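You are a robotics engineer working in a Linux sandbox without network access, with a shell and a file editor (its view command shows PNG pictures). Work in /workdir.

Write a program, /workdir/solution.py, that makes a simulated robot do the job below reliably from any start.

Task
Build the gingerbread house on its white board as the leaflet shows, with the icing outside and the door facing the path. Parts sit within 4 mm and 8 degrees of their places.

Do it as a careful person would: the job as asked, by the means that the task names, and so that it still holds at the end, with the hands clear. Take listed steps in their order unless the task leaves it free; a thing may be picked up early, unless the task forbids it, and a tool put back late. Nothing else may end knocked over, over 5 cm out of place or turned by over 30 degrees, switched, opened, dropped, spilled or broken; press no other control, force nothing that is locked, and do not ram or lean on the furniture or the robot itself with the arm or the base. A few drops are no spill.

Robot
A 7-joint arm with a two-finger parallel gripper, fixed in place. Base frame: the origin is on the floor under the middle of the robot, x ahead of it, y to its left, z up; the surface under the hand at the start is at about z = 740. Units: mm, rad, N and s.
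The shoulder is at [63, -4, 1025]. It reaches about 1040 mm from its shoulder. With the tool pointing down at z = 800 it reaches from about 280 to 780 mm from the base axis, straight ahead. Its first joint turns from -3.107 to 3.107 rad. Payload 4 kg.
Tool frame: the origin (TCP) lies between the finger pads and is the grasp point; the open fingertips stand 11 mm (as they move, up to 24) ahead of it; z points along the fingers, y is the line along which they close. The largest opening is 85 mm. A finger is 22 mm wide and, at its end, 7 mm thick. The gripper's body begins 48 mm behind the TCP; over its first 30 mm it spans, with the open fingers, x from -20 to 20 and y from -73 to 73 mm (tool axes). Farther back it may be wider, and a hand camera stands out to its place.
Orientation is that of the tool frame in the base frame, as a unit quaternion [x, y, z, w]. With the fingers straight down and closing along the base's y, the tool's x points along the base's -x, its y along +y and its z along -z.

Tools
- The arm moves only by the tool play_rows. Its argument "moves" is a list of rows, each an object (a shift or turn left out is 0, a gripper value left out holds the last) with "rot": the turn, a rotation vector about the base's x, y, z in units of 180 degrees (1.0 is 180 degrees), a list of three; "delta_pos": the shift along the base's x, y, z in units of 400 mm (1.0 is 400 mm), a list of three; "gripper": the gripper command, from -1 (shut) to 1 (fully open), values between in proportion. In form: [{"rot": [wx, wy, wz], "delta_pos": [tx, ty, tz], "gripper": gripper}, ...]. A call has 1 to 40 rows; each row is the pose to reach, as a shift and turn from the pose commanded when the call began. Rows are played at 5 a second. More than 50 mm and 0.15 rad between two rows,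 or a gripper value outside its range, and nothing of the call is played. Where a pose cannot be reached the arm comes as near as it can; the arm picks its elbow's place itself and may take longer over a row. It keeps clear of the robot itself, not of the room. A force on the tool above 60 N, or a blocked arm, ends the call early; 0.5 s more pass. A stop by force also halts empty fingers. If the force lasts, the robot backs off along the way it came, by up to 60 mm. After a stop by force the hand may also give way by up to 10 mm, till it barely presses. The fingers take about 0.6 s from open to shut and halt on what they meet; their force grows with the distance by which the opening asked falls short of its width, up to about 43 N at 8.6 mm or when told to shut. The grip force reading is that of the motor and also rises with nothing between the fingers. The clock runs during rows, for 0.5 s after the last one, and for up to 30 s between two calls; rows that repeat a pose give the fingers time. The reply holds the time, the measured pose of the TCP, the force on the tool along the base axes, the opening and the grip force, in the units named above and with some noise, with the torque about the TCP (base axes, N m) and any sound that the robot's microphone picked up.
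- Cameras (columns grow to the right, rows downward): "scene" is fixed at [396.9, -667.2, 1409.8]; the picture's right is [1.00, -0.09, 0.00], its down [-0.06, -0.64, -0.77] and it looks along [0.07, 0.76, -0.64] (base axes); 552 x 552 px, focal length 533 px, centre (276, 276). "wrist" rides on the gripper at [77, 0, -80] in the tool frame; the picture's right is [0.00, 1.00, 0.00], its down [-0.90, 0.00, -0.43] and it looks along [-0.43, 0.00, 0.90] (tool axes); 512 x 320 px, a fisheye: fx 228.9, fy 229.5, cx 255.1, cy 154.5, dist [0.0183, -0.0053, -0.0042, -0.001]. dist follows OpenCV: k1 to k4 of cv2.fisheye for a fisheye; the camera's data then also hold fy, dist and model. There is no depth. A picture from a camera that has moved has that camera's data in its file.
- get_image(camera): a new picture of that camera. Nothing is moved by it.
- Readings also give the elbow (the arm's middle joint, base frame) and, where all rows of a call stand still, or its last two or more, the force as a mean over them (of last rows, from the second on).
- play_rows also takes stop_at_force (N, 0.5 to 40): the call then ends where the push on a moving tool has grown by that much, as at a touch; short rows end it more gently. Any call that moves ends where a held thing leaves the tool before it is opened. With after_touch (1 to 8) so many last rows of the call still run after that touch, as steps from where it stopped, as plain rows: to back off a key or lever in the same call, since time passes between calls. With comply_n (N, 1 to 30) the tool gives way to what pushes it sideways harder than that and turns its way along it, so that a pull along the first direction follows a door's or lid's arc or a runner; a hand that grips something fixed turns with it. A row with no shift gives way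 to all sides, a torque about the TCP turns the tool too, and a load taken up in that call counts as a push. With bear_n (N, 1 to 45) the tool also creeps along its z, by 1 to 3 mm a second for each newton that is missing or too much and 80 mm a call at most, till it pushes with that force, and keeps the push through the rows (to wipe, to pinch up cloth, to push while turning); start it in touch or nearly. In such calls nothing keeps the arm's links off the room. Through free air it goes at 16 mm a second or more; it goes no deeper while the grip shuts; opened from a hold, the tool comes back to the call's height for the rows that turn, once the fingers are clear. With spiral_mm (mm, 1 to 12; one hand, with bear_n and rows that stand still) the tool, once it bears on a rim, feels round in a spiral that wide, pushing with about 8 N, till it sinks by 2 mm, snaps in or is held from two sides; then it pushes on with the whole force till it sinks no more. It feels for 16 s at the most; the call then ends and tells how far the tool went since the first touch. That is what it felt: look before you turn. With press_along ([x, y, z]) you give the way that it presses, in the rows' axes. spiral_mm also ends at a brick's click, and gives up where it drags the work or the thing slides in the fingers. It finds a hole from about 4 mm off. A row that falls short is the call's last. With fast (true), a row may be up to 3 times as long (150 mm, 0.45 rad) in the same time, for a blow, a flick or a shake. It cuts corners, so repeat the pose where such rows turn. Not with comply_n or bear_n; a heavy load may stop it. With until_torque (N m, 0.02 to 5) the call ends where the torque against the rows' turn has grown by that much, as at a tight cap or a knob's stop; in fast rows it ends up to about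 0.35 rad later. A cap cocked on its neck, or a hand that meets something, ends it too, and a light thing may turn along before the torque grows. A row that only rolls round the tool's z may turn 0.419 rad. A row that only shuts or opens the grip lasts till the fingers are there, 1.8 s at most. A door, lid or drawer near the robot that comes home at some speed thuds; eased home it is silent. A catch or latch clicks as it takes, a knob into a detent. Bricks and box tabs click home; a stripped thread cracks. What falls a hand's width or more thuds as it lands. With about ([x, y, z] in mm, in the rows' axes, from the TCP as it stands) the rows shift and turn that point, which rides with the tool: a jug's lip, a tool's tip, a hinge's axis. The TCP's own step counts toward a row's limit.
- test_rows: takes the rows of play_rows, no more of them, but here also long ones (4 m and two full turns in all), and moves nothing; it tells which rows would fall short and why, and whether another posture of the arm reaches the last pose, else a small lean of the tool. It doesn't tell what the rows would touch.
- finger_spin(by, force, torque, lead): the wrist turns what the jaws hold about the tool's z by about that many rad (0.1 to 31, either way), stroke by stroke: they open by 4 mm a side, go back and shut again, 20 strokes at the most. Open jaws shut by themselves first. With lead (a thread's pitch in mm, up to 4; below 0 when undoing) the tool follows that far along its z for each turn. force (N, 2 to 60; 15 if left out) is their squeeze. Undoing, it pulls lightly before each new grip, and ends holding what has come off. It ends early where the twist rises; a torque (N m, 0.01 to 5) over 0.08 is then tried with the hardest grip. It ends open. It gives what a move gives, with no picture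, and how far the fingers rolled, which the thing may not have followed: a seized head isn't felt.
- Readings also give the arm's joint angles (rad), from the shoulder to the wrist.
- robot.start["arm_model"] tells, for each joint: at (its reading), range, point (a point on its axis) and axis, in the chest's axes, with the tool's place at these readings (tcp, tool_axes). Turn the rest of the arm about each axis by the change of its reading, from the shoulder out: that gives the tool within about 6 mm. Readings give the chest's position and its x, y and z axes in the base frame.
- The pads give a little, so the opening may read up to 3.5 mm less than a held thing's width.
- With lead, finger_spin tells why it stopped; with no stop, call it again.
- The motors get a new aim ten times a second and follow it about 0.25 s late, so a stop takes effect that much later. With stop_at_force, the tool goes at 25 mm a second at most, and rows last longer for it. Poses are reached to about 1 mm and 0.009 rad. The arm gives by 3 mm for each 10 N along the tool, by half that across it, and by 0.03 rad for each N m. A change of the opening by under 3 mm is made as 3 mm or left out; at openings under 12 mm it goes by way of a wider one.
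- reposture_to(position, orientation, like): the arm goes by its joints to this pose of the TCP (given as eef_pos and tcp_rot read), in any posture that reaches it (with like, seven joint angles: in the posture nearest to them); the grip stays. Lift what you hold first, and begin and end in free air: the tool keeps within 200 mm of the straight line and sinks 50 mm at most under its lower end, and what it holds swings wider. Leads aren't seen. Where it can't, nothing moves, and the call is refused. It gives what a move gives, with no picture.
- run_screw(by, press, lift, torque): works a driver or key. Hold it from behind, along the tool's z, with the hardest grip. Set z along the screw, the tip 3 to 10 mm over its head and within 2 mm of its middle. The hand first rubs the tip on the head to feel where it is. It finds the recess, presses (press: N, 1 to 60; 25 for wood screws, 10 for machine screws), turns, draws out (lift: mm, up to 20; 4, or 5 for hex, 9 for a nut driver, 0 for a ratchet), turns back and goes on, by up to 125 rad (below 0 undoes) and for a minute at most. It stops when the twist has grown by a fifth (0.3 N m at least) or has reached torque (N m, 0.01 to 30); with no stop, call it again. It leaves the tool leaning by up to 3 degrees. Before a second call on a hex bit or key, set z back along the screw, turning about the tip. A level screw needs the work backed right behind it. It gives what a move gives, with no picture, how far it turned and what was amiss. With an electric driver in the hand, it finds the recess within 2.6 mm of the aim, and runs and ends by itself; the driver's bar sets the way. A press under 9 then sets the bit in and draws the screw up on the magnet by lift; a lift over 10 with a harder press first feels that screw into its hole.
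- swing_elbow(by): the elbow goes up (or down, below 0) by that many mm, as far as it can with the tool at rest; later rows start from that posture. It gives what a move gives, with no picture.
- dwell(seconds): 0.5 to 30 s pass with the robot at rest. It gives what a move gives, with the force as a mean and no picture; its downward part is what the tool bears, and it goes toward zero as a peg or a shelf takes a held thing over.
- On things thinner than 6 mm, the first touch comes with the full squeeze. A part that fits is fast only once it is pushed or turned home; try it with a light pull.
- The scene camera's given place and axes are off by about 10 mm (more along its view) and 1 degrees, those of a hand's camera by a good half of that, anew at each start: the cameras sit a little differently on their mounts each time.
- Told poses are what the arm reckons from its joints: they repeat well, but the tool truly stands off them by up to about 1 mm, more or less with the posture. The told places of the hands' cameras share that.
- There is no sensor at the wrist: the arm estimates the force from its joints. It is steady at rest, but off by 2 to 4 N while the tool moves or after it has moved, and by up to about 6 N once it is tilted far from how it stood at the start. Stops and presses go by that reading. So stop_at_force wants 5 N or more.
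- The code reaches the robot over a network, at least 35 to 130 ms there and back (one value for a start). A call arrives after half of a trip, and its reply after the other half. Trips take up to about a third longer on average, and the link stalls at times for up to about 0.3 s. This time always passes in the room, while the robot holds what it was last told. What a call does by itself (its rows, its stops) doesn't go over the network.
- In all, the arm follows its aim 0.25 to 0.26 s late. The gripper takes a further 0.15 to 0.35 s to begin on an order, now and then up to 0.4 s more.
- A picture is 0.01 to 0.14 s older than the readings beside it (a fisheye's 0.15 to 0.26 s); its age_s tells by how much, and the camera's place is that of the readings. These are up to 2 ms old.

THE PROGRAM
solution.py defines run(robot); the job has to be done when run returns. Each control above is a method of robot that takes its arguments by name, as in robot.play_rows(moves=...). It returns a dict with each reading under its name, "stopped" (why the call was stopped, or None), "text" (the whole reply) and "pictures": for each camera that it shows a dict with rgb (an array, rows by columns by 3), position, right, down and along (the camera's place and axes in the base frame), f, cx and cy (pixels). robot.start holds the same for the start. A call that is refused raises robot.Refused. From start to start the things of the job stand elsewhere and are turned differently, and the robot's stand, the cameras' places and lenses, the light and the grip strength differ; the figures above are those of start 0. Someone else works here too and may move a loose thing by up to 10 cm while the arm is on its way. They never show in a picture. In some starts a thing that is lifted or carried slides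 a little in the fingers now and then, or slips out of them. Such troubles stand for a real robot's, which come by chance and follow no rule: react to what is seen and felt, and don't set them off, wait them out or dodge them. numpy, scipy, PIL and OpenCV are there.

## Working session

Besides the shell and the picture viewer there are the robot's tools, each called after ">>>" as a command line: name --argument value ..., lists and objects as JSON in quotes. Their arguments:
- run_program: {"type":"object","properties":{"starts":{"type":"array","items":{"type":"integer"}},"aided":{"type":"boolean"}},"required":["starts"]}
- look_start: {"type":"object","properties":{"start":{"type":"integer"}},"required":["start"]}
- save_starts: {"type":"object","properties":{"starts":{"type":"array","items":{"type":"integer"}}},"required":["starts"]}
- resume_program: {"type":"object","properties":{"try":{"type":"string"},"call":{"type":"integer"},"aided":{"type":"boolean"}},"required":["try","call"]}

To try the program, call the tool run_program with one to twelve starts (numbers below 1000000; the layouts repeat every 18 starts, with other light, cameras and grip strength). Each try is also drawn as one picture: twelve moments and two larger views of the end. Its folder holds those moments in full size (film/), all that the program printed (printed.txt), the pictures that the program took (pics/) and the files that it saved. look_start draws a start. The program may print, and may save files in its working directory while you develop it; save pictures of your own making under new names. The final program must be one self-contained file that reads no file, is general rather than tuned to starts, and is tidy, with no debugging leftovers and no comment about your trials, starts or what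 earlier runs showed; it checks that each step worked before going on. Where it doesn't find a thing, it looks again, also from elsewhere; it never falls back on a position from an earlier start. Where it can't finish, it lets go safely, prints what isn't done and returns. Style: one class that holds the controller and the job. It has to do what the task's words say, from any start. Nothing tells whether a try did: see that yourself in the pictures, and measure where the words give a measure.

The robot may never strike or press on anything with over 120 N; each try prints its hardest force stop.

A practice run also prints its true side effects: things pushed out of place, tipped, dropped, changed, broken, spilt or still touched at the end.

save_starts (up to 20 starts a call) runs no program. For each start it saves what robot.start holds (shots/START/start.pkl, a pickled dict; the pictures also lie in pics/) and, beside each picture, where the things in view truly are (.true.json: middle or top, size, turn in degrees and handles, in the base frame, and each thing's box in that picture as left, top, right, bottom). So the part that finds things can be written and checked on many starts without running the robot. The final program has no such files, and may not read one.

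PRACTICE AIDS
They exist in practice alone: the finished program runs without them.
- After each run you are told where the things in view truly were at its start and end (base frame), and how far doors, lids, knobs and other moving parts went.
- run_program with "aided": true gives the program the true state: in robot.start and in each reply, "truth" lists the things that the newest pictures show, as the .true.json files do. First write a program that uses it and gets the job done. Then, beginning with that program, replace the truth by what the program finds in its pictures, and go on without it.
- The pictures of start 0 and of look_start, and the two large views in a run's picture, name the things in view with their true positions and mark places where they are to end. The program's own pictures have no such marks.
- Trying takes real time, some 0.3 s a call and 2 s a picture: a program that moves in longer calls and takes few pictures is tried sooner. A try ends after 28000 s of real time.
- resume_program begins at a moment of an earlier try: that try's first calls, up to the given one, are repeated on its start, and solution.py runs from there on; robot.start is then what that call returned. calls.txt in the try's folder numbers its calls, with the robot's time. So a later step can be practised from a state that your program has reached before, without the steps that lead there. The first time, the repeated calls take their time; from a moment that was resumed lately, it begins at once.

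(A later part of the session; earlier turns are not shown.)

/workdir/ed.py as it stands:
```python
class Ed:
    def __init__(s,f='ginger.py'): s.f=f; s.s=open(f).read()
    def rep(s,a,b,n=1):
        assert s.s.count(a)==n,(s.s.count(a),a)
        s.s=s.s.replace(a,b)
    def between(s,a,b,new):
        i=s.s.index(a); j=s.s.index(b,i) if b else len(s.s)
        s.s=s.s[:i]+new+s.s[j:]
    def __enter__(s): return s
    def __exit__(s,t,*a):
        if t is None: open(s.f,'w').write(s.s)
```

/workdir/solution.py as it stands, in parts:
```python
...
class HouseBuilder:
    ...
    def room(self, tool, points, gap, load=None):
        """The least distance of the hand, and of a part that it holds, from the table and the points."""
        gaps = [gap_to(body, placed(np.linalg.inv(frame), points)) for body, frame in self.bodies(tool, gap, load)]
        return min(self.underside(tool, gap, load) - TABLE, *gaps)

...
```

```bash
cd /workdir && sed -n 1330,1680p ginger.py
```

```text
        flat, *leans = (resting(part.shape, pose(roll=-slope) @ np.linalg.inv(pinch.edge), 0)
                        for slope in (0, 25, 33, 45))
        for spot, yaw in itertools.product(self.free_spots(part, 45, 60), range(0, 360, 30)):
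            frame = pose(*spot, yaw=yaw)
            gap = gap_to(part.shape, placed(np.linalg.inv(frame @ flat), points[points[:, 2] > spot[2] + 3]))
            for rank, lean in enumerate(leans if gap > 8 else []):
                tool = frame @ lean @ pinch.tool
                way = [tool, tool @ pose(z=-45), pose(z=15) @ tool, pose(z=40) @ tool]
                found.append((max(map(strain, way)) + 10 * rank + np.linalg.norm(spot[:2]) / 6 - gap, way))
        for price, way in sorted(found, key=lambda entry: entry[0]):
            if (np.isfinite(price) and all(self.room(tool, points, 46) > 5 for tool in way[:2])
                    and all(self.room(tool, points, 7, load) > 12 for tool in way[2:])):
                return way[0]
        return None

    # Handling

    def reach(self, part, grasp):
        """Brings the open fingers round a part; if it wasn't where it was thought to be, finds it anew."""
        self.set_opening(grasp.gap)
        loose = part.parent or part
        if self.approach(loose, lambda: above(self.where(part), grasp.hover) @ grasp.tool):
            if part.parent:
                self.review([self.picture], part)
                self.fit([self.picture], [(part, part.play)], (5, 3, 2))
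            tool, clear = (above(self.where(part), height) @ grasp.tool for height in (0, grasp.hover))
            if self.move(clear) and self.move(tool, 5, stop_at_force=8) and self.check(loose):
                if near(tool, self.where(part) @ grasp.tool, 3, 4):
                    return True
            self.move(clear, 8)
        self.find(loose)
        return False

    def grip(self, part, grasp):
        """Closes the fingers on a part, and sets it straight if it leans; tells whether it is in them."""
        if not self.reach(part, grasp):
            return False
        if part.name == "roof" and not grasp.rim:
            self.set_opening(23)
            frame, self.opening = self.where(part), grasp.grip
            self.play([frame @ pose(z=1.2 * k) @ grasp.tool for k in range(2, 8)])
            part.local = part.local @ pose(z=offset(frame, self.hand.local @ np.linalg.inv(grasp.tool))[2] - 2)
        self.set_opening(grasp.grip)
        if part.parent and self.misplaced(part) and rise(part.seat, part.anchor) < 3.5:
            self.move(self.where(part.parent) @ part.seat @ grasp.tool, 1.5, stop_at_force=15)
            part.local = part.seat
        pinch = grasp.tool @ grasp.pads
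        error = offset(pinch, np.linalg.inv(self.where(part)) @ self.hand.local @ grasp.pads)
        self.say("gripped", part, self.reply["finger_gap"], self.reply["gripper_force"], error)
        error *= [1, 0, 1, 1, 1, 1] if grasp.rim or part.name in ("roof", "stick") else FLAT_SLIDE
        part.parent, part.grasp, part.lifted = self.hand, grasp, False
        part.local = part.anchor = grasp.pads @ np.linalg.inv(pinch @ nudge(error))
        self.check(None)
        part.anchor, part.lifted = part.local, True
        return part.parent is self.hand

    def take(self, part, grasp, origin):
        """Lifts a part clear of its origin; one that slides too far in the fingers is set down again."""
        if not self.grip(part, grasp):
            return False
        source = self.where(origin[0]) @ origin[1]
        self.move(pose(*way_up(source) * LIFT) @ self.hand.local, 8)
        if not self.check(None):
            return False
        if part.name == "roof" or grasp.rim:
            part.anchor = part.local
        if rise(source, self.where(part)) > LIFT - grasp.spare:
            return True
        if self.sink(part, *origin) or self.put(part, *origin):
            self.release(part, *origin)
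        return False

    def over(self, part, holder, seat, height, aside=0):
        """The tool pose that has the held part some height short of a seat."""
        return above(self.where(holder) @ pose(y=-aside) @ seat, height) @ np.linalg.inv(part.local)

    def sink(self, part, holder, seat):
        """Lowers a held part into a seat, and stirs it if it catches on the rim; tells whether it is home."""
        def short():
            return rise(self.where(holder) @ seat, self.where(part))

        for radius in (1, 1.8, None):
            self.move(self.over(part, holder, seat, -1), 1.5, stop_at_force=9)
            if short() > 2.5 or part.name == "stick":
                self.check(holder)
            if part.parent is not self.hand:
                return False
            self.say("sunk", part, offset(self.where(holder) @ seat, self.where(part)), self.reply["force"])
            if short() < 2.5 or short() > part.foot + 2 or radius is None or holder is None:
                return short() < (2.5 if radius and holder else 6)
            circle = arc(0, 0, radius, 0, 720, 17, squash=0.7)
            self.play([self.over(part, holder, seat @ pose(x, y), short() - 1.5 - 0.2 * k)
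                       for k, (x, y) in enumerate(circle)], stop_at_force=16)

    def put(self, part, holder, seat, aside=0):
        """Brings a held part home into a seat, aiming a little to either side if need be; tells whether it is there."""
        for seat in [seat @ pose(y=side * part.play[1]) for side in (0, 1.5, -1.5, 0)]:
            aim = functools.partial(self.over, part, holder, seat, part.foot + 25, aside)
            if not self.approach(holder, aim):
                if part.parent is not self.hand or holder is None or not self.route(aim()):
                    return False
                self.find(holder)
                continue
            if holder is self.board and part.name in ("wall", "door gable", "roof") and any(
                    self.misplaced(other) for other in self.family(holder)[1:]):
                return False
            self.move(self.over(part, holder, seat, part.foot + 25), 1.5)
            if self.move(self.over(part, holder, seat, part.foot + 4), 4, stop_at_force=8) and self.check(holder):
                self.say("entry", part, offset(self.where(holder) @ seat, self.where(part)))
                self.move(self.over(part, holder, seat, part.foot + 3), 1.5)
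                if self.sink(part, holder, seat):
                    return True
            if part.parent is not self.hand:
                return False
            self.move(self.over(part, holder, seat, part.foot + 25), 8)
        return False

    def release(self, part, holder, seat):
        """Lets go of a part in its seat, backs off till the fingers may shut, and looks whether it has stayed."""
        part.lost = placed(self.where(part), part.shape.centre)
        self.settle(part, holder, seat)
        own = placed(self.where(part), part.shape.cloud)
        for height in part.grasp.hover + np.arange(0, 61, 10):
            clear = pose(*way_up(self.where(part)) * height) @ self.hand.local
            if self.room(clear, own, 0) > 15:
                break
        self.set_opening(part.grasp.release)
        self.move(clear, 10)
        if not (self.check(part.parent or part) and (part.parent is None or self.present(part))):
            self.recover(part, [(holder, seat)])

    def recover(self, part, seats):
        """Looks for a part that has left the fingers: in these seats, and then wherever it may have fallen."""
        self.set_opening(max(self.opening, part.gap))
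        for holder, seat in sorted(seats, key=lambda s: np.linalg.norm((self.where(s[0]) @ s[1])[:3, 3] - part.lost)):
            self.settle(part, holder, seat)
            if part.parent:
                if not (self.viewpoint(self.where(part)[:2, 3], 280, subject=part) and self.check(holder)):
                    self.picture = self.find(holder)
                if self.present(part):
                    return
        self.rummage(part, part.lost)

    def shift(self, holder, part, place):
        """Slides a holder a little, by a part that stands in it, to bring a part or its place within reach."""
        handles = [other for other in self.parts
                   if holder and other.parent is holder and other.name in ("wall", "door gable", "window gable")]
        for goal in self.shifts(holder, part, place) if handles and not holder.shifted else []:
            plans = [(self.plan(handle, [goal @ handle.seat]), handle) for handle in handles]
            plans = sorted((entry for entry in plans if entry[0]), key=lambda entry: entry[0].price)
            for grasp, handle in plans[:1]:
                self.say("shift", holder, holder.local, goal, handle, grasp.price)
                if self.grip(handle, grasp):
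                    way = straight(self.hand.local, goal @ np.linalg.inv(holder.local) @ self.hand.local, 2.5, 1)
                    self.play(way + way[-1:], stop_at_force=25)
                    holder.local, holder.shifted = self.where(handle) @ np.linalg.inv(handle.seat), True
                    self.release(handle, holder, handle.seat)
                return True
        return False

    def carry(self, part, grasp, holder, seat, aside=0):
        """One try at taking a part to a seat; if that fails, the part is left where it came from."""
        self.say("carry", part, grasp.price, grasp.tool, self.where(holder) @ seat)
        origin = (part.parent, part.seat) if part.parent else (None, part.local)
        if part.name == "roof" and not part.tumbled:
            origin = self.tray, np.linalg.inv(self.tray.local) @ part.local
        self.origins.setdefault(part.number, origin)
        seats = [origin]
        if self.take(part, grasp, origin):
            seats.insert(0, (holder, seat @ pose(yaw=part.turns[grasp.target])))
            for (holder, seat), side_step in zip(seats, (aside, 0)):
                if part.parent is self.hand and self.put(part, holder, seat, side_step):
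                    self.release(part, holder, seat)
        if part.parent is self.hand:
            raise RuntimeError(f"the {part.name} goes neither into its place nor back")
        if part.local is None:
            self.recover(part, seats)

    def relay(self, part, place, margin):
        """Moves a part to a seat from which the arm gets on better with it; tells whether there is one."""
        goals = self.targets(part, self.board, place)
        for rank, seats in enumerate(self.stands(part)):
            frames, ways = [self.where(holder) @ seat for holder, seat in seats], []
            for frame, (holder, seat) in zip(frames, seats):
                grasp = len(ways) < 12 and self.plan(part, [frame], margin=margin)
                onward = grasp and (self.plan(part, goals, frame) or next(iter(self.pinches(part, frame)), None))
                if onward or (grasp and rank == 0 and part.tumbled):
                    ways.append((grasp.price + getattr(onward, "price", 500), grasp, holder, seat))
            if ways:
                self.carry(part, *min(ways, key=lambda way: way[0])[1:])
                return True
            goals += frames[:16]
        return False

    def lay_flat(self, part):
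        """Pinches a fallen part by an edge and lays it down icing up; tells whether there is a way to do that."""
        for pinch in self.pinches(part, part.local)[:12] if part.parent is None else []:
            landing = self.landing(part, pinch)
            if landing is not None:
                self.say("lay_flat", part, pinch.price, part.local, part.local @ pinch.entry, landing)
                if self.pinch_up(part, pinch):
                    self.set_down(part, landing)
                else:
                    part.edges = [edge for edge in part.edges if edge is not pinch.edge]
                self.rummage(part, part.lost)
                return True
        return False

    def pinch_up(self, part, pinch):
        """Slips a finger under a part's edge, shuts and lifts it; tells whether it has come along."""
        part.lost, before = placed(part.local, part.shape.centre), pinch.entry @ pose(z=-45)
        self.set_opening(PINCH)
        if not (self.travel(part.local @ before, halt=True) and self.check(part) and self.travel(part.local @ before)):
            return False
        if not self.move(part.local @ pinch.entry, 4, stop_at_force=8):
            self.move(self.hand.local @ pose(z=-45), 8)
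            return False
        self.set_opening(0)
        self.say("pinched", self.reply["finger_gap"], self.reply["force"])
        self.move(pose(z=90) @ self.hand.local, 5)
        self.say("lifted", self.reply["finger_gap"], self.reply["force"])
        part.parent, part.grasp, part.lifted = self.hand, pinch, False
        part.local = part.anchor = np.linalg.inv(pinch.tool)
        return self.check(None)

    def set_down(self, part, landing):
        """Sets a pinched part on its far edge, and draws the lower finger out from under it."""
        self.approach(None, lambda: pose(z=40) @ landing)
        if part.parent is self.hand:
            self.lower()
            self.set_opening(46)
            part.lost = placed(self.where(part), part.shape.centre)
            self.move(self.hand.local @ pose(z=-45), 5, stop_at_force=10)

    # The job

    def install(self, part, place, aside):
        """One try at taking a part to its place, or at bringing the two within the arm's reach."""
        for margin in (ROOMY, TIGHT)[:1 + part.tumbled]:
            grasp = self.plan(part, self.targets(part, self.board, place), margin=margin)
            if grasp:
                self.carry(part, grasp, self.board, place, aside)
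            if grasp or self.shift(part.parent, part, place) or self.lay_flat(part) or self.relay(part, place, margin):
                return
        if not (self.plan(part, [self.where(part)]) and self.shift(self.board, part, place)):
            raise RuntimeError(f"the arm can't take the {part.name} to its place")

    def straighten(self):
        """Sets right the parts on the board that lean or aren't right down."""
        for _ in range(3):
            for part in self.family(self.board)[1:]:
                grasp = self.misplaced(part) and self.plan(part, [self.board.local @ part.seat])
                if grasp:
                    self.say("straighten", part, offset(part.seat, part.anchor), grasp.price)
                    if self.grip(part, grasp):
                        if rise(self.board.local @ part.seat, self.where(part)) > 3.5:
                            self.move(self.over(part, self.board, part.seat, part.foot + 3), 1.5, stop_at_force=15)
                            self.sink(part, self.board, part.seat)
                        self.release(part, self.board, part.seat)
                    elif part.local is None:
                        self.recover(part, [(self.board, part.seat)])

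    def carry_out(self, name, places, aside):
        """Does one step of the leaflet."""
        for _ in range(7 * len(places) + 1):
            self.straighten()
            kind = [part for part in self.parts if part.name == name]
            taken = [part.seat[:3, 3] for part in kind if part.parent is self.board]
            free = [place for place in places if not any(np.allclose(place[:3, 3], spot) for spot in taken)]
            if not free:
                return
            self.install(*self.easiest([part for part in kind if part.parent is not self.board], free), aside)
        raise RuntimeError(f"the {name} doesn't get to its place")

    def inspect(self):
        """Looks the house over from above and from the side; tells whether all is as it should be."""
        if not (self.viewpoint(placed(self.board.local, np.array([0, -30, 0])), 300) and self.check(self.board)):
            self.picture = self.find(self.board)
        pictures, doubtful = [self.picture] + self.side_view(), []
        for part in self.parts:
            self.review(pictures, part)
            share = self.support(pictures, part, [part.seat @ pose(*step) for step in 10 * np.eye(3)])
            self.say("inspect", part, share)
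            if share < 0.4 and part.name in ("roof", "chimney", "tree", "stick"):
                doubtful.append(part)
        for part in doubtful:
            part.lost = placed(self.where(part), part.shape.centre)
            self.recover(part, [(self.board, part.seat)])
        return not self.undone()

    def undone(self):
        return [part.name for part in self.parts
                if part.parent is not self.board or part.lost is not None or self.misplaced(part)]

    def let_go(self):
        """Sets a held part down on a free spot, far from the table's edge in case it topples, and goes up."""
        part = self.held()
        if part:
            hand, middle = self.hand.local, placed(self.where(part), part.shape.centre)
            middle[2] = self.underside(hand, self.reply["finger_gap"], part) - 40
            spots = self.free_spots(part, part.shape.radius)
            for spot in sorted(spots, key=lambda spot: np.linalg.norm((spot[:2] - [640, 0]) * [4, 1])):
                if self.travel(pose(*spot - middle) @ hand) or self.reply["stopped"]:
                    break
            self.lower()
            self.set_opening(part.gap + 17)
            part.parent = part.local = None
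        self.move(raised(self.hand.local, max(1000 - self.hand.local[2, 3], 30)), 15, stop_at_force=15)

    def build(self):
        try:
            if self.rack.local is None:
                self.survey()
            for _ in range(3):
                for step in STEPS:
                    self.carry_out(*step)
                if self.inspect():
                    break
        except Exception as reason:
            print(f"Stopped: {reason}.")
            self.let_go()
        print("Not done: " + ", ".join(self.undone()) + "." if self.undone() else "The house is built.")


def run(robot):
    HouseBuilder(robot).build()
```

```bash
cd /workdir && sed -n 330,700p ginger.py
```

```text
    for start, end in zip(stations[:-1], stations[1:]):
        rough = tool_poses(np.linspace(start, end, 9))
        steps = np.array([offset(a, b) for a, b in zip(rough[:-1], rough[1:])])
        count = int(8 * max(np.linalg.norm(steps[:, :3], axis=1).max() / 32,
                            np.linalg.norm(steps[:, 3:], axis=1).max() / 0.12)) + 1
        poses += list(tool_poses(np.linspace(start, end, count * fineness + 1)[1:]))
        poses.append(poses[-1])
    return poses


def raised(tool, height):
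    """A tool pose lifted by some height, and pointed outward where the arm would be too short for that."""
    lifted = pose(z=height) @ tool
    outward = Rotation.from_rotvec(unit(np.cross(wrist_of(tool), VERTICAL)) * np.radians(0.5)).as_matrix()
    for _ in range(80):
        joints = arm_joints(lifted)
        if np.linalg.norm(wrist_of(lifted)) > LONGEST_SPAN or (joints is not None and joints[5] > 1.95):
            lifted[:3, :3] = outward @ lifted[:3, :3]
    return lifted


def ramp(values, low, high):
    return np.clip((values - low) / (high - low), 0, 1)


def likenesses(rgb):
    """For each pixel of a white-balanced picture, how much it looks like each of the colours."""
    red, green, blue = np.moveaxis(np.log(cv2.GaussianBlur(rgb, (0, 0), 0.7) + 0.03), 2, 0)
    hue, strength = np.degrees(np.arctan2(green - blue, red - green)), np.hypot(red - green, green - blue)
    maps = np.zeros(rgb.shape[:2] + (HIDDEN + 1,), np.float32)
    tinted, grey = ramp(strength, 0.1, 0.25), ramp(strength, 0.3, 0.15)
    woody = ramp(hue, 49, 54) * ramp(strength, 0.68, 0.55)
    maps[..., WOOD] = tinted * woody * ramp(hue, 80, 70)
    maps[..., GINGER] = tinted * (1 - woody) * ramp(hue, 20, 32) * ramp(hue, 70, 60) * ramp(red, -1.2, -0.7)
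    maps[..., RED] = ramp(strength, 0.15, 0.4) * ramp(np.abs(hue), 30, 18)
    maps[..., GREEN] = tinted * ramp(hue, 68, 85)
    maps[..., WHITE] = grey * ramp(green, -0.6, -0.2)
    maps[..., BRIGHT] = maps[..., WHITE] * (0.6 + 0.4 * ramp(green, 0.0, 0.12))
    maps[..., DARK] = ramp(cv2.morphologyEx(green, cv2.MORPH_BLACKHAT, np.ones((17, 17))), 0.15, 0.6)
    maps[..., INK] = ramp(green, -0.1, -0.5) * ramp(strength, 0.04, 0.15)
    return maps


def project(picture, points):
    """Pixels of points in the base frame; far outside the picture for those that the lens doesn't see."""
    local = placed(np.linalg.inv(picture.told @ picture.eye.local), points)
    side = np.hypot(local[..., 0], local[..., 1]) + 1e-9
    angle = np.arctan2(side, local[..., 2])
    if picture.dist is None:
        radius = np.tan(np.minimum(angle, 1.4))
    else:
        radius = np.where(angle > 1.3, 9, angle * np.polyval(picture.dist, angle ** 2))
    return local[..., :2] * (radius / side)[..., None] * picture.focal + picture.centre


def sight(picture, pixels):
    """The camera's place and the rays through some pixels, in the base frame."""
    flat = (pixels - picture.centre) / picture.focal
    radius = np.linalg.norm(flat, axis=1)
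    angle = np.arctan(radius)
    for _ in range(0 if picture.dist is None else 4):
        angle = radius / np.polyval(picture.dist, np.minimum(angle, 1.4) ** 2)
    frame = picture.told @ picture.eye.local
    return frame[:3, 3], np.c_[unit(flat) * np.sin(angle)[:, None], np.cos(angle)] @ frame[:3, :3].T


def in_view(picture, pixels, border=3):
    inside = ((pixels >= border) & (pixels <= np.array(picture.rgb.shape[1::-1]) - 1 - border)).all(-1)
    return inside & (picture.dist is None or np.linalg.norm(pixels - picture.centre, axis=-1) < 243)


def sampled(image, pixels):
    """An image's values at a table of pixels."""
    return cv2.remap(image, pixels.astype(np.float32), None, cv2.INTER_CUBIC, borderMode=cv2.BORDER_REPLICATE)


def edge_frames(half_length, half_width):
    """Frames on the edges of a plate round the origin: x along the edge, y into the plate."""
    halves = half_length, half_width
    return [pose(yaw=90 * k) @ pose(share * halves[k % 2], -halves[1 - k % 2])
            for k in range(4) for share in (-0.72, -0.33, 0.33, 0.72)]


def near(first, second, distance, angle):
    change = offset(first, second)
    return np.linalg.norm(change[:3]) < distance and np.linalg.norm(change[3:]) < np.radians(angle)


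DOWN = pose(pitch=180)
CAMERA = pose(77, 0, -80, roll=-25.48, yaw=90)
ROOF = pose(z=111.15, roll=40) @ pose(y=-44.05)

# The leaflet's steps: the part, its places on the board, and the side step that keeps it off its neighbours.
STEPS = [("window gable", [pose(0, 71.3, yaw=180)], 0),
         ("wall", [pose(51.4, 17.7, yaw=90), pose(-51.4, 17.7, yaw=-90)], 5),
         ("door gable", [pose(0, -35.4)], 6),
         ("roof", [pose(0, 18, yaw=90) @ ROOF, pose(0, 18, yaw=-90) @ ROOF], 0),
         ("chimney", [pose(0, 18, 94.7)], 0),
         ("tree", [pose(98.6, -54.7), pose(-98.6, -54.7)], 0),
         ("stick", [pose(35.9, -79.7, -10), pose(-35.9, -79.7, -10)], 0)]

# How each kind of part is handled, in mm and degrees.
# pivots: grasp points (x, z, price); yaws: ways of gripping; turns: ways of sitting in its place;
# gap, grip: the opening before and while it is held; depth: of the fingertips beyond the grasp point;
# foot: how deep it goes in; hover: how high the hand waits over it; spare: how far it may slide in the fingers;
# play, slack: spreads of its pose in a slot and in the fingers; upsets: wrong poses that it can rest in;
# rims: grasps for when it lies (y, z, axis to close along, width, depth); edges: where a finger may get under it;
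# stands, lies: how it can be set down loose.
ASKEW = [pose(z=6), pose(7, 0, 6.5, pitch=-8), pose(-7, 0, 6.5, pitch=8)]
PLATE = dict(yaws=(0, 180), turns=(0,), width=7, gap=26, grip=0, depth=12, foot=10, hover=45, spare=12, stands=[],
             play=[0.4, 0.4, 0.2, 0.8, 0.2, 0.3], slack=[0.7, 0.3, 0.3, 0.3, 0.5, 0.3])
GABLE = dict(PLATE, pivots=[(0, 90, 0)], rims=[(0, 91.5, 0, 79.6, 2.3)],
             upsets=[pose(roll=6.8), pose(roll=-6.8)] + ASKEW)
KINDS = {
    "window gable": GABLE,
    "door gable": GABLE,
    "wall": dict(PLATE, gap=22, hover=40, upsets=ASKEW, rims=[(0, 26.5, 2, 73, 2.3)],
                 pivots=[(0, 50, 0), (0, 59, 10), (22, 57, 14), (-22, 57, 14), (33, 57, 20), (-33, 57, 20)],
                 stands=[pose(pitch=90), pose(pitch=-90)]),
    "tree": dict(PLATE, pivots=[(0, 46, 0)], upsets=[pose(z=6)], rims=[(0, 23.3, 0, 36, 2.3)]),
    "roof": dict(pivots=[(0, 19.5, 0)], yaws=range(0, 360, 30), turns=(0,), width=18.4, gap=44, grip=13.5, depth=10,
                 foot=12, hover=35, spare=4, play=[0.8, 0.8, 0.5, 1, 0.5, 0.5], slack=[1.5, 1.5, 1.5, 3, 3, 4],
                 upsets=[pose(z=6)], rims=[(-4.25, 3.5, 1, 79.5, 1.5)], stands=[pose()],
                 lies=[pose(roll=159.5), pose(roll=-159.5)],
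                 edges=[pose(z=3.5) @ edge for edge in edge_frames(70, 44)]),
    "chimney": dict(pivots=[(0, 48, 0)], yaws=(0, 90, 180, 270), turns=(0, 180), width=19, gap=44, grip=0, depth=10,
                    foot=24, hover=35, spare=6, play=[1, 1.5, 0.5, 2, 2, 3], slack=[1, 0.5, 0.3, 1, 1, 1],
                    upsets=[pose(z=9), pose(z=18)], rims=[(0, 40, 0, 35, 6.5), (0, 40, 1, 18, 10)], stands=[pose()]),
    "stick": dict(pivots=[(0, 61.5, 0)], yaws=range(0, 360, 30), turns=range(0, 360, 30), width=17, gap=40, grip=13,
                  depth=9, foot=10, hover=35, spare=4, play=[0.4, 0.4, 0.2, 1.5, 1.5, 0],
                  slack=[0.4, 0.4, 0.3, 0.4, 0.4, 0], rims=[(0, 36, 0, 11, 5)], stands=[],
                  upsets=[pose(roll=6 + yaw % 60 / 5, yaw=yaw) @ pose(yaw=-yaw) for yaw in range(0, 360, 30)])}


class HouseBuilder:
    """Keeps a model of the table up to date from pictures, and moves the parts to their places."""

    def __init__(self, robot):
        self.robot = robot
        self.hand = SimpleNamespace(name="hand", parent=None, local=None)
        self.pinch = SimpleNamespace(name="pinch", number=None, local=np.eye(4))
        self.eyes = {name: SimpleNamespace(name=name, local=np.eye(4), white=None) for name in ("scene", "wrist")}
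        self.bias, self.opening, self.picture = np.zeros(3), 85.0, None
        self.things, self.origins, self.hand_shapes = [], {}, {}
        self.note(robot.start)
        self.board = self.add("board", board_shape(), BRIGHT, height=20, shifted=False)
        self.rack = self.add("rack", rack_shape(85), WOOD, height=16, shifted=False)
        self.tray = self.add("tray", rack_shape(90), WOOD, height=16)
        self.leaflet = self.add("leaflet", leaflet_shape(), WHITE, height=0)
        self.add("window gable", gable_shape(False), GINGER, self.rack, pose(0, 120))
        self.add("door gable", gable_shape(True), GINGER, self.rack, pose(0, 60))
        for y in (-60, 0):
            self.add("wall", wall_shape(), GINGER, self.rack, pose(0, y))
        for x in (-42, 42):
            self.add("tree", tree_shape(), GINGER, self.rack, pose(x, -120))
        self.roofs = [self.add("roof", roof_shape(), GINGER, height=16) for _ in range(2)]
        self.chimney = self.add("chimney", chimney_shape(), GINGER, height=0)
        for x in (-60, 60):
            self.add("stick", stick_shape(), RED, self.tray, pose(x, 125, -10))
        self.parts = [thing for thing in self.things if thing.name in KINDS]

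    # The model of the table

    def add(self, name, body, colour, parent=None, seat=None, **traits):
        """A thing's pose is local to its parent. A part has a seat there, and an anchor from which it is fitted."""
        thing = SimpleNamespace(name=name, number=len(self.things), shape=body, colour=colour, parent=parent,
                                local=seat, seat=seat, anchor=seat, lost=None, tumbled=False,
                                **{"edges": [], "lies": [pose(roll=90), pose(roll=-90)], **KINDS.get(name, {})},
                                **traits)
        self.things.append(thing)
        return thing

    def where(self, thing, picture=None):
        """A thing's pose in the base frame, now or at the time of a picture; None if it isn't known."""
        if thing is None:
            return np.eye(4)
        if thing is self.hand and picture is not None:
            return picture.tool @ np.diag([1, 1 - self.pinch.local[1, 3] / 100, 1, 1])
        frame = self.where(thing.parent, picture)
        return None if frame is None or thing.local is None else frame @ thing.local

    def settle(self, part, holder, seat):
        """Notes that a part rests at a seat of a holder, or of the table."""
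        if holder is self.tray and part.name == "roof":
            holder, seat = None, self.tray.local @ seat
        part.parent, part.local, part.seat, part.anchor = holder, seat, seat, seat

    def misplaced(self, part):
        change = offset(part.seat, part.anchor)
        return change[2] > 3.5 or np.linalg.norm(change[3:5]) > np.radians(3)

    def family(self, thing):
        return [thing] + [kin for other in self.things if other.parent is thing for kin in self.family(other)]

    def held(self):
        return next((part for part in self.parts if part.parent is self.hand), None)

    def hand_at(self, gap, fingers_only=False):
        key = int(round(gap)), fingers_only
        if key not in self.hand_shapes:
            self.hand_shapes[key] = hand_shape(*key)
        return self.hand_shapes[key]

    def obstacles(self, *left_out):
        return np.vstack([np.zeros((0, 3))] + [
            placed(self.where(thing), thing.shape.cloud) for thing in self.things
            if self.where(thing) is not None and thing.parent is not self.hand and thing not in left_out])

    def clearance(self, part):
        """How far a loose part is from the table or the nearest other thing, negative if it is inside."""
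        points = placed(part.local, part.shape.cloud)
        return min(points[:, 2].min() - TABLE,
                   *(gap_to(thing.shape, placed(np.linalg.inv(self.where(thing)), points)) for thing in self.things
                     if thing is not part and self.where(thing) is not None))

    def bodies(self, tool, gap, load):
        return [(self.hand_at(gap), tool)] + ([(load.shape, tool @ load.local)] if load else [])

    def underside(self, tool, gap, load):
        return min(placed(frame, body.corners)[:, 2].min() for body, frame in self.bodies(tool, gap, load))

    def room(self, tool, points, gap, load=None):
        """The least distance of the hand, and of a part that it holds, from the table and the points."""
        gaps = [gap_to(body, placed(np.linalg.inv(frame), points)) for body, frame in self.bodies(tool, gap, load)]
        return min(self.underside(tool, gap, load) - TABLE, *gaps)

    # Seeing

    def look(self, camera="wrist"):
        return self.develop(camera, self.robot.get_image(camera=camera)["pictures"][camera])

    def develop(self, camera, data):
        told = pose(*data["position"])
        told[:3, :3] = Rotation.from_matrix(np.array([data["right"], data["down"], data["along"]]).T).as_matrix()
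        if camera == "wrist":
            tool = told @ np.linalg.inv(CAMERA)
            self.bias += 0.4 * (tool - self.hand.local)[:3, 3]
            self.hand.local = tool
        picture = SimpleNamespace(
            eye=self.eyes[camera], told=told, tool=self.hand.local, gap=self.reply["finger_gap"],
            rgb=np.asarray(data["rgb"], np.float32), centre=np.array([data["cx"], data["cy"]]),
            focal=np.array([data["f"], data.get("fy", data["f"])]),
            dist=np.r_[np.array(data["dist"])[::-1], 1] if "dist" in data else None)
        if picture.eye.white is None:
            pixels = project(picture, np.array(box(np.arange(380, 760, 8), np.arange(-300, 440, 8), [TABLE])))
            colours = sampled(picture.rgb, pixels[in_view(picture, pixels)][None])[0]
            picture.eye.white = np.median(colours[colours[:, 2] >= np.median(colours[:, 2])], axis=0)
        picture.rgb = picture.rgb / picture.eye.white
        picture.maps = likenesses(picture.rgb)
        return picture

    def expect(self, picture, pixels, only=None):
        """What some pixels should show: distance, colour, surface normal and the thing's number."""
        origin, rays = sight(picture, pixels)
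        distance = (TABLE - origin[2]) / np.minimum(rays[:, 2], -1e-3)
        colour, owner = np.full(len(rays), PLAIN), np.full(len(rays), -1)
        normal = np.tile(VERTICAL, (len(rays), 1))
        bodies = [(thing.number, thing.shape, self.where(thing, picture)) for thing in only or self.things]
        if only is None:
            bodies.append((-1, self.hand_at(picture.gap, picture.eye.name == "wrist"), picture.tool))
        for number, body, frame in bodies:
            if frame is not None:
                inverse = np.linalg.inv(frame)
                hit = cast(body, placed(inverse, origin), rays @ inverse[:3, :3].T)
                nearer = hit[0] < distance
                distance[nearer], colour[nearer], owner[nearer] = hit[0][nearer], hit[1][nearer], number
                normal[nearer] = hit[2][nearer] @ frame[:3, :3].T
        return SimpleNamespace(distance=distance, colour=colour, normal=normal, owner=owner,
                               points=origin + rays * distance[:, None])

    def marks(self, picture, things, reach):
        """Dots on the things' visible edges and icing lines, each with the picture's answer across it."""
        dots, owners, icing = [], [], []
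        for thing in things:
            frame, own = self.where(thing, picture), np.vstack([thing.shape.edges, thing.shape.icing])
            dots.append(np.c_[placed(frame, own[:, :3]), own[:, 3:] @ frame[:3, :3].T])
            owners += [thing.number] * len(own)
            icing += [False] * len(thing.shape.edges) + [True] * len(thing.shape.icing)
        dots, owners, icing = np.vstack(dots), np.array(owners), np.array(icing)
        pixels = project(picture, dots[:, :3])
        dots, owners, icing, pixels = (a[in_view(picture, pixels, 5)] for a in (dots, owners, icing, pixels))
        along = (project(picture, dots[:, :3] + dots[:, 3:] * 0.01) - pixels) / 0.01
        across = unit(along)[:, ::-1] * [1, -1]
        rays = dots[:, :3] - (picture.told @ picture.eye.local)[:3, 3]
        distance = np.linalg.norm(rays, axis=1)
        grain = distance / picture.focal[0]
        seen = self.expect(picture, np.vstack([pixels + across * s for s in (-1.3, -0.02, 0.02, 1.3)]))
        depth, colour, normal = (np.array(np.split(a, 4)) for a in (seen.distance, seen.colour, seen.normal))
        same = colour[:-1] == colour[1:]
        even = same & ((normal[:-1] * normal[1:]).sum(2) > 0.85)
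        border, crease = same[0] & ~same[1] & same[2], even[0] & same[1] & ~even[1] & even[2] & ~icing
        facing = np.abs((normal[1] * unit(rays)).sum(1)) > 0.3
        keep = np.flatnonzero(
            (np.abs(depth[1:3] - distance).min(0) < np.where(icing, 3, 1)) & (colour != HIDDEN).all(0)
            & (np.linalg.norm(along, axis=1) * grain > 0.25) & np.where(icing, facing, border | crease))
        if not len(keep):
            return None
        faint = (np.isin(colour[1:3], (WHITE, PLAIN, BRIGHT)).all(0) & ~icing
                 & ((colour[1:3] == WHITE).any(0) | crease))
        points, owners, icing, pixels, across, grain, crease, faint = (
            a[keep] for a in (dots[:, :3], owners, icing, pixels, across, grain, crease, faint))
        steps = np.arange(-reach - 3, reach + 3.01, 0.5)
        line = pixels[:, None] + across[:, None] * steps[:, None]
        profile = sum(sampled(picture.rgb, line + across[:, None, ::-1] * [s, -s]) for s in (-0.8, 0, 0.8)) / 3
        slope = gaussian_filter1d(profile, 1.4, axis=1, order=1) * 2
        contrast = unit(TINTS[colour[2, keep]] - TINTS[colour[1, keep]])
        answer = np.where(crease[:, None], np.linalg.norm(slope, axis=2), (slope * contrast[:, None]).sum(2))
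        halves = np.clip(2.4 / grain, 2, 6).astype(int)
        for half in set(halves[icing]):
            lines = icing & (halves == half)
            climb = gaussian_filter1d(profile[lines, :, 2], half / 2, order=1) * 2
            answer[lines] = np.sqrt(np.roll(climb, half, 1).clip(0) * np.roll(-climb, -half, 1).clip(0))
        answer = (answer.clip(0) * in_view(picture, line, 1))[:, 4:-4]
        before, top, after = answer[:, :-2], answer[:, 1:-1], answer[:, 2:]
        peak = (top > before) & (top >= after) & (top > 0.015)
        return SimpleNamespace(
            picture=picture, points=points, owners=owners, pixels=pixels, across=across, icing=icing,
            trust=np.where(faint, 0.15, np.where(crease, 0.3, 1.0)), leeway=np.maximum(1, 0.6 / grain),
            spot=steps[5:-5] + 0.25 * (before - after) / np.where(peak, before - 2 * top + after, -1),
            merit=peak * top ** 3 / (top ** 2 + 0.04 ** 2) / (answer.max(1, keepdims=True) + 1e-9))

    def levers(self, marks, item):
        """How far each mark moves across itself, in pixels, for a step in each freedom of a thing or camera."""
        pull = np.stack([((project(marks.picture, marks.points + 0.01 * axis) - marks.pixels) * marks.across).sum(1)
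                         for axis in np.eye(3)], 1) / 0.01
        if item is self.pinch:
            frame = marks.picture.tool
            sign = (marks.owners == self.held().number) * ((frame[:3, 3] - marks.points) @ frame[:3, 1]) / 100
        elif item.name in self.eyes:
            frame, sign = marks.picture.told @ item.local, np.full(len(pull), -1.0 * (marks.picture.eye is item))
        else:
            frame = self.where(item, marks.picture)
            sign = 1.0 * np.isin(marks.owners, [kin.number for kin in self.family(item)])
        turn = np.cross(marks.points - frame[:3, 3], pull)
        return np.c_[pull @ frame[:3, :3], turn @ frame[:3, :3]] * sign[:, None]

    def fit(self, pictures, free, reaches=(6, 3, 2)):
        """Moves things and cameras till their edges meet those in the pictures.

        Each entry of free is a thing or camera with the spreads of its six freedoms, in mm and degrees.
        Returns, for each, the share of its marks that was met; 0 where too few are in view.
        """
        spreads = np.concatenate([np.r_[spread[:3], np.radians(spread[3:])] for _, spread in free]) + 1e-6
        origins = [item.local for item, _ in free]
        numbers = {kin.number for item, _ in free for kin in self.family(item) if item.name not in self.eyes}
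        if free[0][0].name in self.eyes:
            numbers |= {thing.number for thing in self.things if thing is not self.leaflet}
        things = [thing for thing in self.things if thing.number in numbers and self.where(thing) is not None]
        for reach in reaches:
            found = [marks for marks in (self.marks(picture, things, reach) for picture in pictures) if marks]
            if not found:
                return [0.0] * len(free)
            levers = np.block([[self.levers(marks, item) for item, _ in free] for marks in found]) * spreads
            spot, merit, trust, leeway = (np.concatenate([getattr(marks, key) for marks in found])
                                          for key in ("spot", "merit", "trust", "leeway"))
            drift = np.concatenate([offset(origin, item.local) for origin, (item, _) in zip(origins, free)]) / spreads
            change = np.zeros(len(spreads))
            for width in np.geomspace(reach * 0.7, max(0.45, reach / 6), 10):
                share = merit * np.exp(-0.5 * ((spot - (levers @ change)[:, None]) / width) ** 2)
                share /= share.sum(1, keepdims=True) + 0.15
                weight = share.sum(1) * trust / max(width, 0.6) ** 2
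                aim = (share * spot).sum(1) / (share.sum(1) + 1e-9)
                change = np.linalg.solve(levers.T @ (levers * weight[:, None]) + np.eye(len(spreads)),
                                         levers.T @ (weight * aim) - drift)
            for (item, _), step in zip(free, (change * spreads).reshape(-1, 6)):
                item.local = item.local @ nudge(step)
        met = (merit * (np.abs(spot - (levers @ change)[:, None]) < leeway[:, None])).max(1) > 0.2
        return [met @ (trust * own) / max(trust @ own, 15) for own in levers.reshape(len(met), -1, 6).any(2).T]

    def probe(self, picture, thing, alone):
        """Points that should show the thing's colours, or lie just beside it, with their colours and weights."""
```

```bash
cd /workdir && cat t64.py dev.py resume.json; ls runs | tail -30
```

```text
# does the release height change for the ordinary grasps?
from dbg import *
b=world(0)
for part in {p.name:p for p in b.parts}.values():
    own=part.shape.cloud+[0,0,800]; r=[b.room(pose(z=800+g.hover)@g.tool,own,0) for g in b.grasps(part) if abs(g.tool[2,2])>.7]
    print(part.name,np.round([min(r),np.median(r)],1))
import ginger,pickle,traceback,sys,time,copy,os,json,glob
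import numpy as np
from ginger import *
from truth import NAMES,tpose
np.set_printoptions(suppress=True,precision=2,linewidth=200)
def p6(T): return np.r_[T[:3,3],Rotation.from_matrix(T[:3,:3]).as_euler('xyz',degrees=True)]
class Counted:
    def __init__(s,robot): s._r=robot; s.n=0; s.start=robot.start; s.Refused=robot.Refused
    def __getattr__(s,k):
        f=getattr(s._r,k)
        def g(**kw):
            s.n+=1; o=f(**kw)
            for line in o.get('text','').split('\n'):
                if any(w in line.lower() for w in('sound','heard','thud','click','crack','left','slip')) : print('   TEXT',s.n,line[:200])
            return o
        return g
class Dev(HouseBuilder):
    def __init__(s,robot):
        s.cfg=json.load(open('/workdir/sabotage.json')) if os.path.exists('/workdir/sabotage.json') else {}; s.hit=set(); s.rng=np.random.default_rng()
        s.log=[];s.truth=None;s.t0=time.time();s.last={}
        super().__init__(Counted(robot))
    def state(s):
        return [(None if t.parent is None else getattr(t.parent,'number',-1),t.local) for t in s.things],{k:(e.local,e.white) for k,e in s.eyes.items()},s.bias.copy(),s.pinch.local,s.opening,[(t.seat,t.anchor) for t in s.things],{k:(getattr(h,'number',None),l) for k,(h,l) in s.origins.items()}
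    def look(s,camera='wrist'):
        o=s.robot.get_image(camera=camera); d=o['pictures'][camera]
        f=sys._getframe(1); h=s.held()
        while f.f_code.co_name=='check': f=f.f_back
        pic=s.develop(camera,d)
        d=dict(d); d['rgb']=np.asarray(d['rgb'],np.uint8)
        s.log.append(dict(tag=f.f_code.co_name,call=s.robot.n,camera=camera,data=d,truth=o.get('truth'),reply={k:v for k,v in s.reply.items() if k not in('pictures','truth')},state=s.state(),lifted=getattr(h,'lifted',False)))
        if camera=='wrist' or f.f_code.co_name!='side_view': print(f"#{len(s.log)-1} c{s.robot.n} t={s.reply['clock']:.0f} {f.f_code.co_name} {camera} real={time.time()-s.t0:.0f} q={np.array(s.reply['joint angles']).round(1)}")
        for t in camera=='wrist' and o.get('truth') or []:
            n=NAMES.get(t['name'])
            if n is None: continue
            c=[x for x in s.things if x.name==n and s.where(x) is not None]
            if not c or n=='leaflet': continue
            x=min(c,key=lambda x:np.linalg.norm(placed(s.where(x),x.shape.centre)-t['centre']))
            e=placed(s.where(x),x.shape.centre)-t['centre']
            if x is h or np.linalg.norm(e)>4 and np.linalg.norm(e-s.last.get(x.number,0))>2: print('     TRUTH',n,t['centre'],t['yaw'],t['tilt'],'mine-true',e.round(1))
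            s.last[x.number]=e
        return pic
    def put(s,part,holder,seat,aside=0):
        cfg=s.cfg
        if holder is s.board and part.name in cfg.get('kinds',[]) and part.number not in s.hit:
            s.hit.add(part.number)
            a=s.rng.uniform(0,6.28); r=s.rng.uniform(0,cfg.get('side',0)); h=s.rng.uniform(50,75)
            s.say('SABOTAGE',part,r,h)
            s.move(pose(z=h)@s.hand.local,20)
            if r>.1: s.move(pose(r*np.cos(a),r*np.sin(a))@s.hand.local,20)
            o=s.opening; s.set_opening(min(part.grasp.gap+8,85)); s.move(pose(z=15)@s.hand.local,20); s.set_opening(o)
            s.check(None)
            if part.parent is not s.hand: return False
        return super().put(part,holder,seat,aside)
    def sink(s,part,holder,seat):
        if holder is s.board and part.name in s.cfg.get('over',[]) and part.name not in s.hit and (s.rng.random()<.5 or any(p.name==part.name and p.parent is s.board for p in s.parts) or sum(p.name==part.name for p in s.parts)==1):
            s.hit.add(part.name)
            h=s.rng.uniform(15,45); s.say('SABOTAGE over',part,h)
            s.move(s.over(part,holder,seat,part.foot+h),20)
            o=s.opening; s.set_opening(part.grasp.width+4); s.set_opening(o)
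            s.check(None)
            if part.parent is not s.hand: return False
        return super().sink(part,holder,seat)
    def grasps(s,part):
        for g in super().grasps(part):
            if part.name=='stick' and s.cfg.get('lean') and g.price>70 and abs(g.tool[2,1])>.1: g.price-=120
            yield g
    def carry_out(s,name,places,aside):
        super().carry_out(name,places,aside)
        if name==s.cfg.get('until'): raise RuntimeError('enough')
    def say(s,*w):
        o=[]
        for x in w:
            if isinstance(x,SimpleNamespace): o.append(x.name)
            elif isinstance(x,np.ndarray) and x.shape==(4,4): o.append(str(p6(x)))
            elif isinstance(x,np.ndarray) and x.shape==(6,): o.append(str(np.r_[x[:3],np.degrees(x[3:])]))
            elif isinstance(x,float): o.append(f'{x:.2f}')
            elif isinstance(x,list): o.append(str(np.array(x)))
            else: o.append(str(x).replace('\n',' | '))
        print('  ',*o)
def run(robot):
    out=sys.stdout; sys.stdout=open('dev.txt','w',buffering=1)
    b=Dev(robot)
    if robot.start['clock']>1:
        r,i=json.load(open('/workdir/resume.json'))
        e=pickle.load(open(f'/workdir/runs/{r}/log.pkl','rb'))[i]
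        th,eyes,b.bias,b.pinch.local,b.opening,more,orig=e['state']; b.origins={k:(None if h is None else b.things[h],l) for k,(h,l) in orig.items()}; b.robot.n=e['call']
        for t,(p,l),(t.seat,t.anchor) in zip(b.things,th,more): t.parent=None if p is None else b.hand if p==-1 else b.things[p]; t.local=l
        for k,(l,w) in eyes.items(): b.eyes[k].local=l; b.eyes[k].white=w
        for t in b.parts: t.lifted=True
    try:
        if os.path.exists('/workdir/hook.py'): exec(open('/workdir/hook.py').read(),dict(globals(),b=b,robot=b.robot))
        else: b.build()
    except Exception: traceback.print_exc(file=sys.stdout); b.look()
    b.look('scene')
    pickle.dump(b.log,open('log.pkl','wb'))
    sys.stdout.flush(); sys.stdout=out
    print(*[l for l in open('dev.txt').read().split('\n') if l[:1] not in '# '][-3:])
["045_start3", 94]
039_start95
039_start96
039_start97
040_start89
041_start89
042_start89
043_start89
044_start89
045_start12
045_start3
045_start33
045_start4
045_start5
045_start8
045_start89
045_start9
046_start3
047_start100
047_start101
047_start102
047_start103
047_start104
047_start105
047_start106
047_start107
047_start108
047_start109
047_start98
047_start99
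048_start107
```

```bash
cd /workdir && python - <<'E'
from ed import *
with Ed() as e:
    e.rep("if self.room(clear, own, 0) > 15:","if self.room(clear, own, 0) > 15 * part.grasp.rim:")
E
python t64.py; cp dev_wrapper.py solution.py; echo '{"over":["wall"],"until":"door gable"}' > sabotage.json; ls hook.py; cat dev_wrapper.py
```

```text
window gable [ 6.5 10.6]
door gable [ 6.5 10.6]
wall [ 7.9 15. ]
tree [ 7.4 11.7]
roof [15.1 19.3]
chimney [10.1 12.6]
stick [10.1 16.1]
import sys
sys.path.insert(0,'/workdir')
from dev import runls: cannot access 'hook.py': No such file or directory
```

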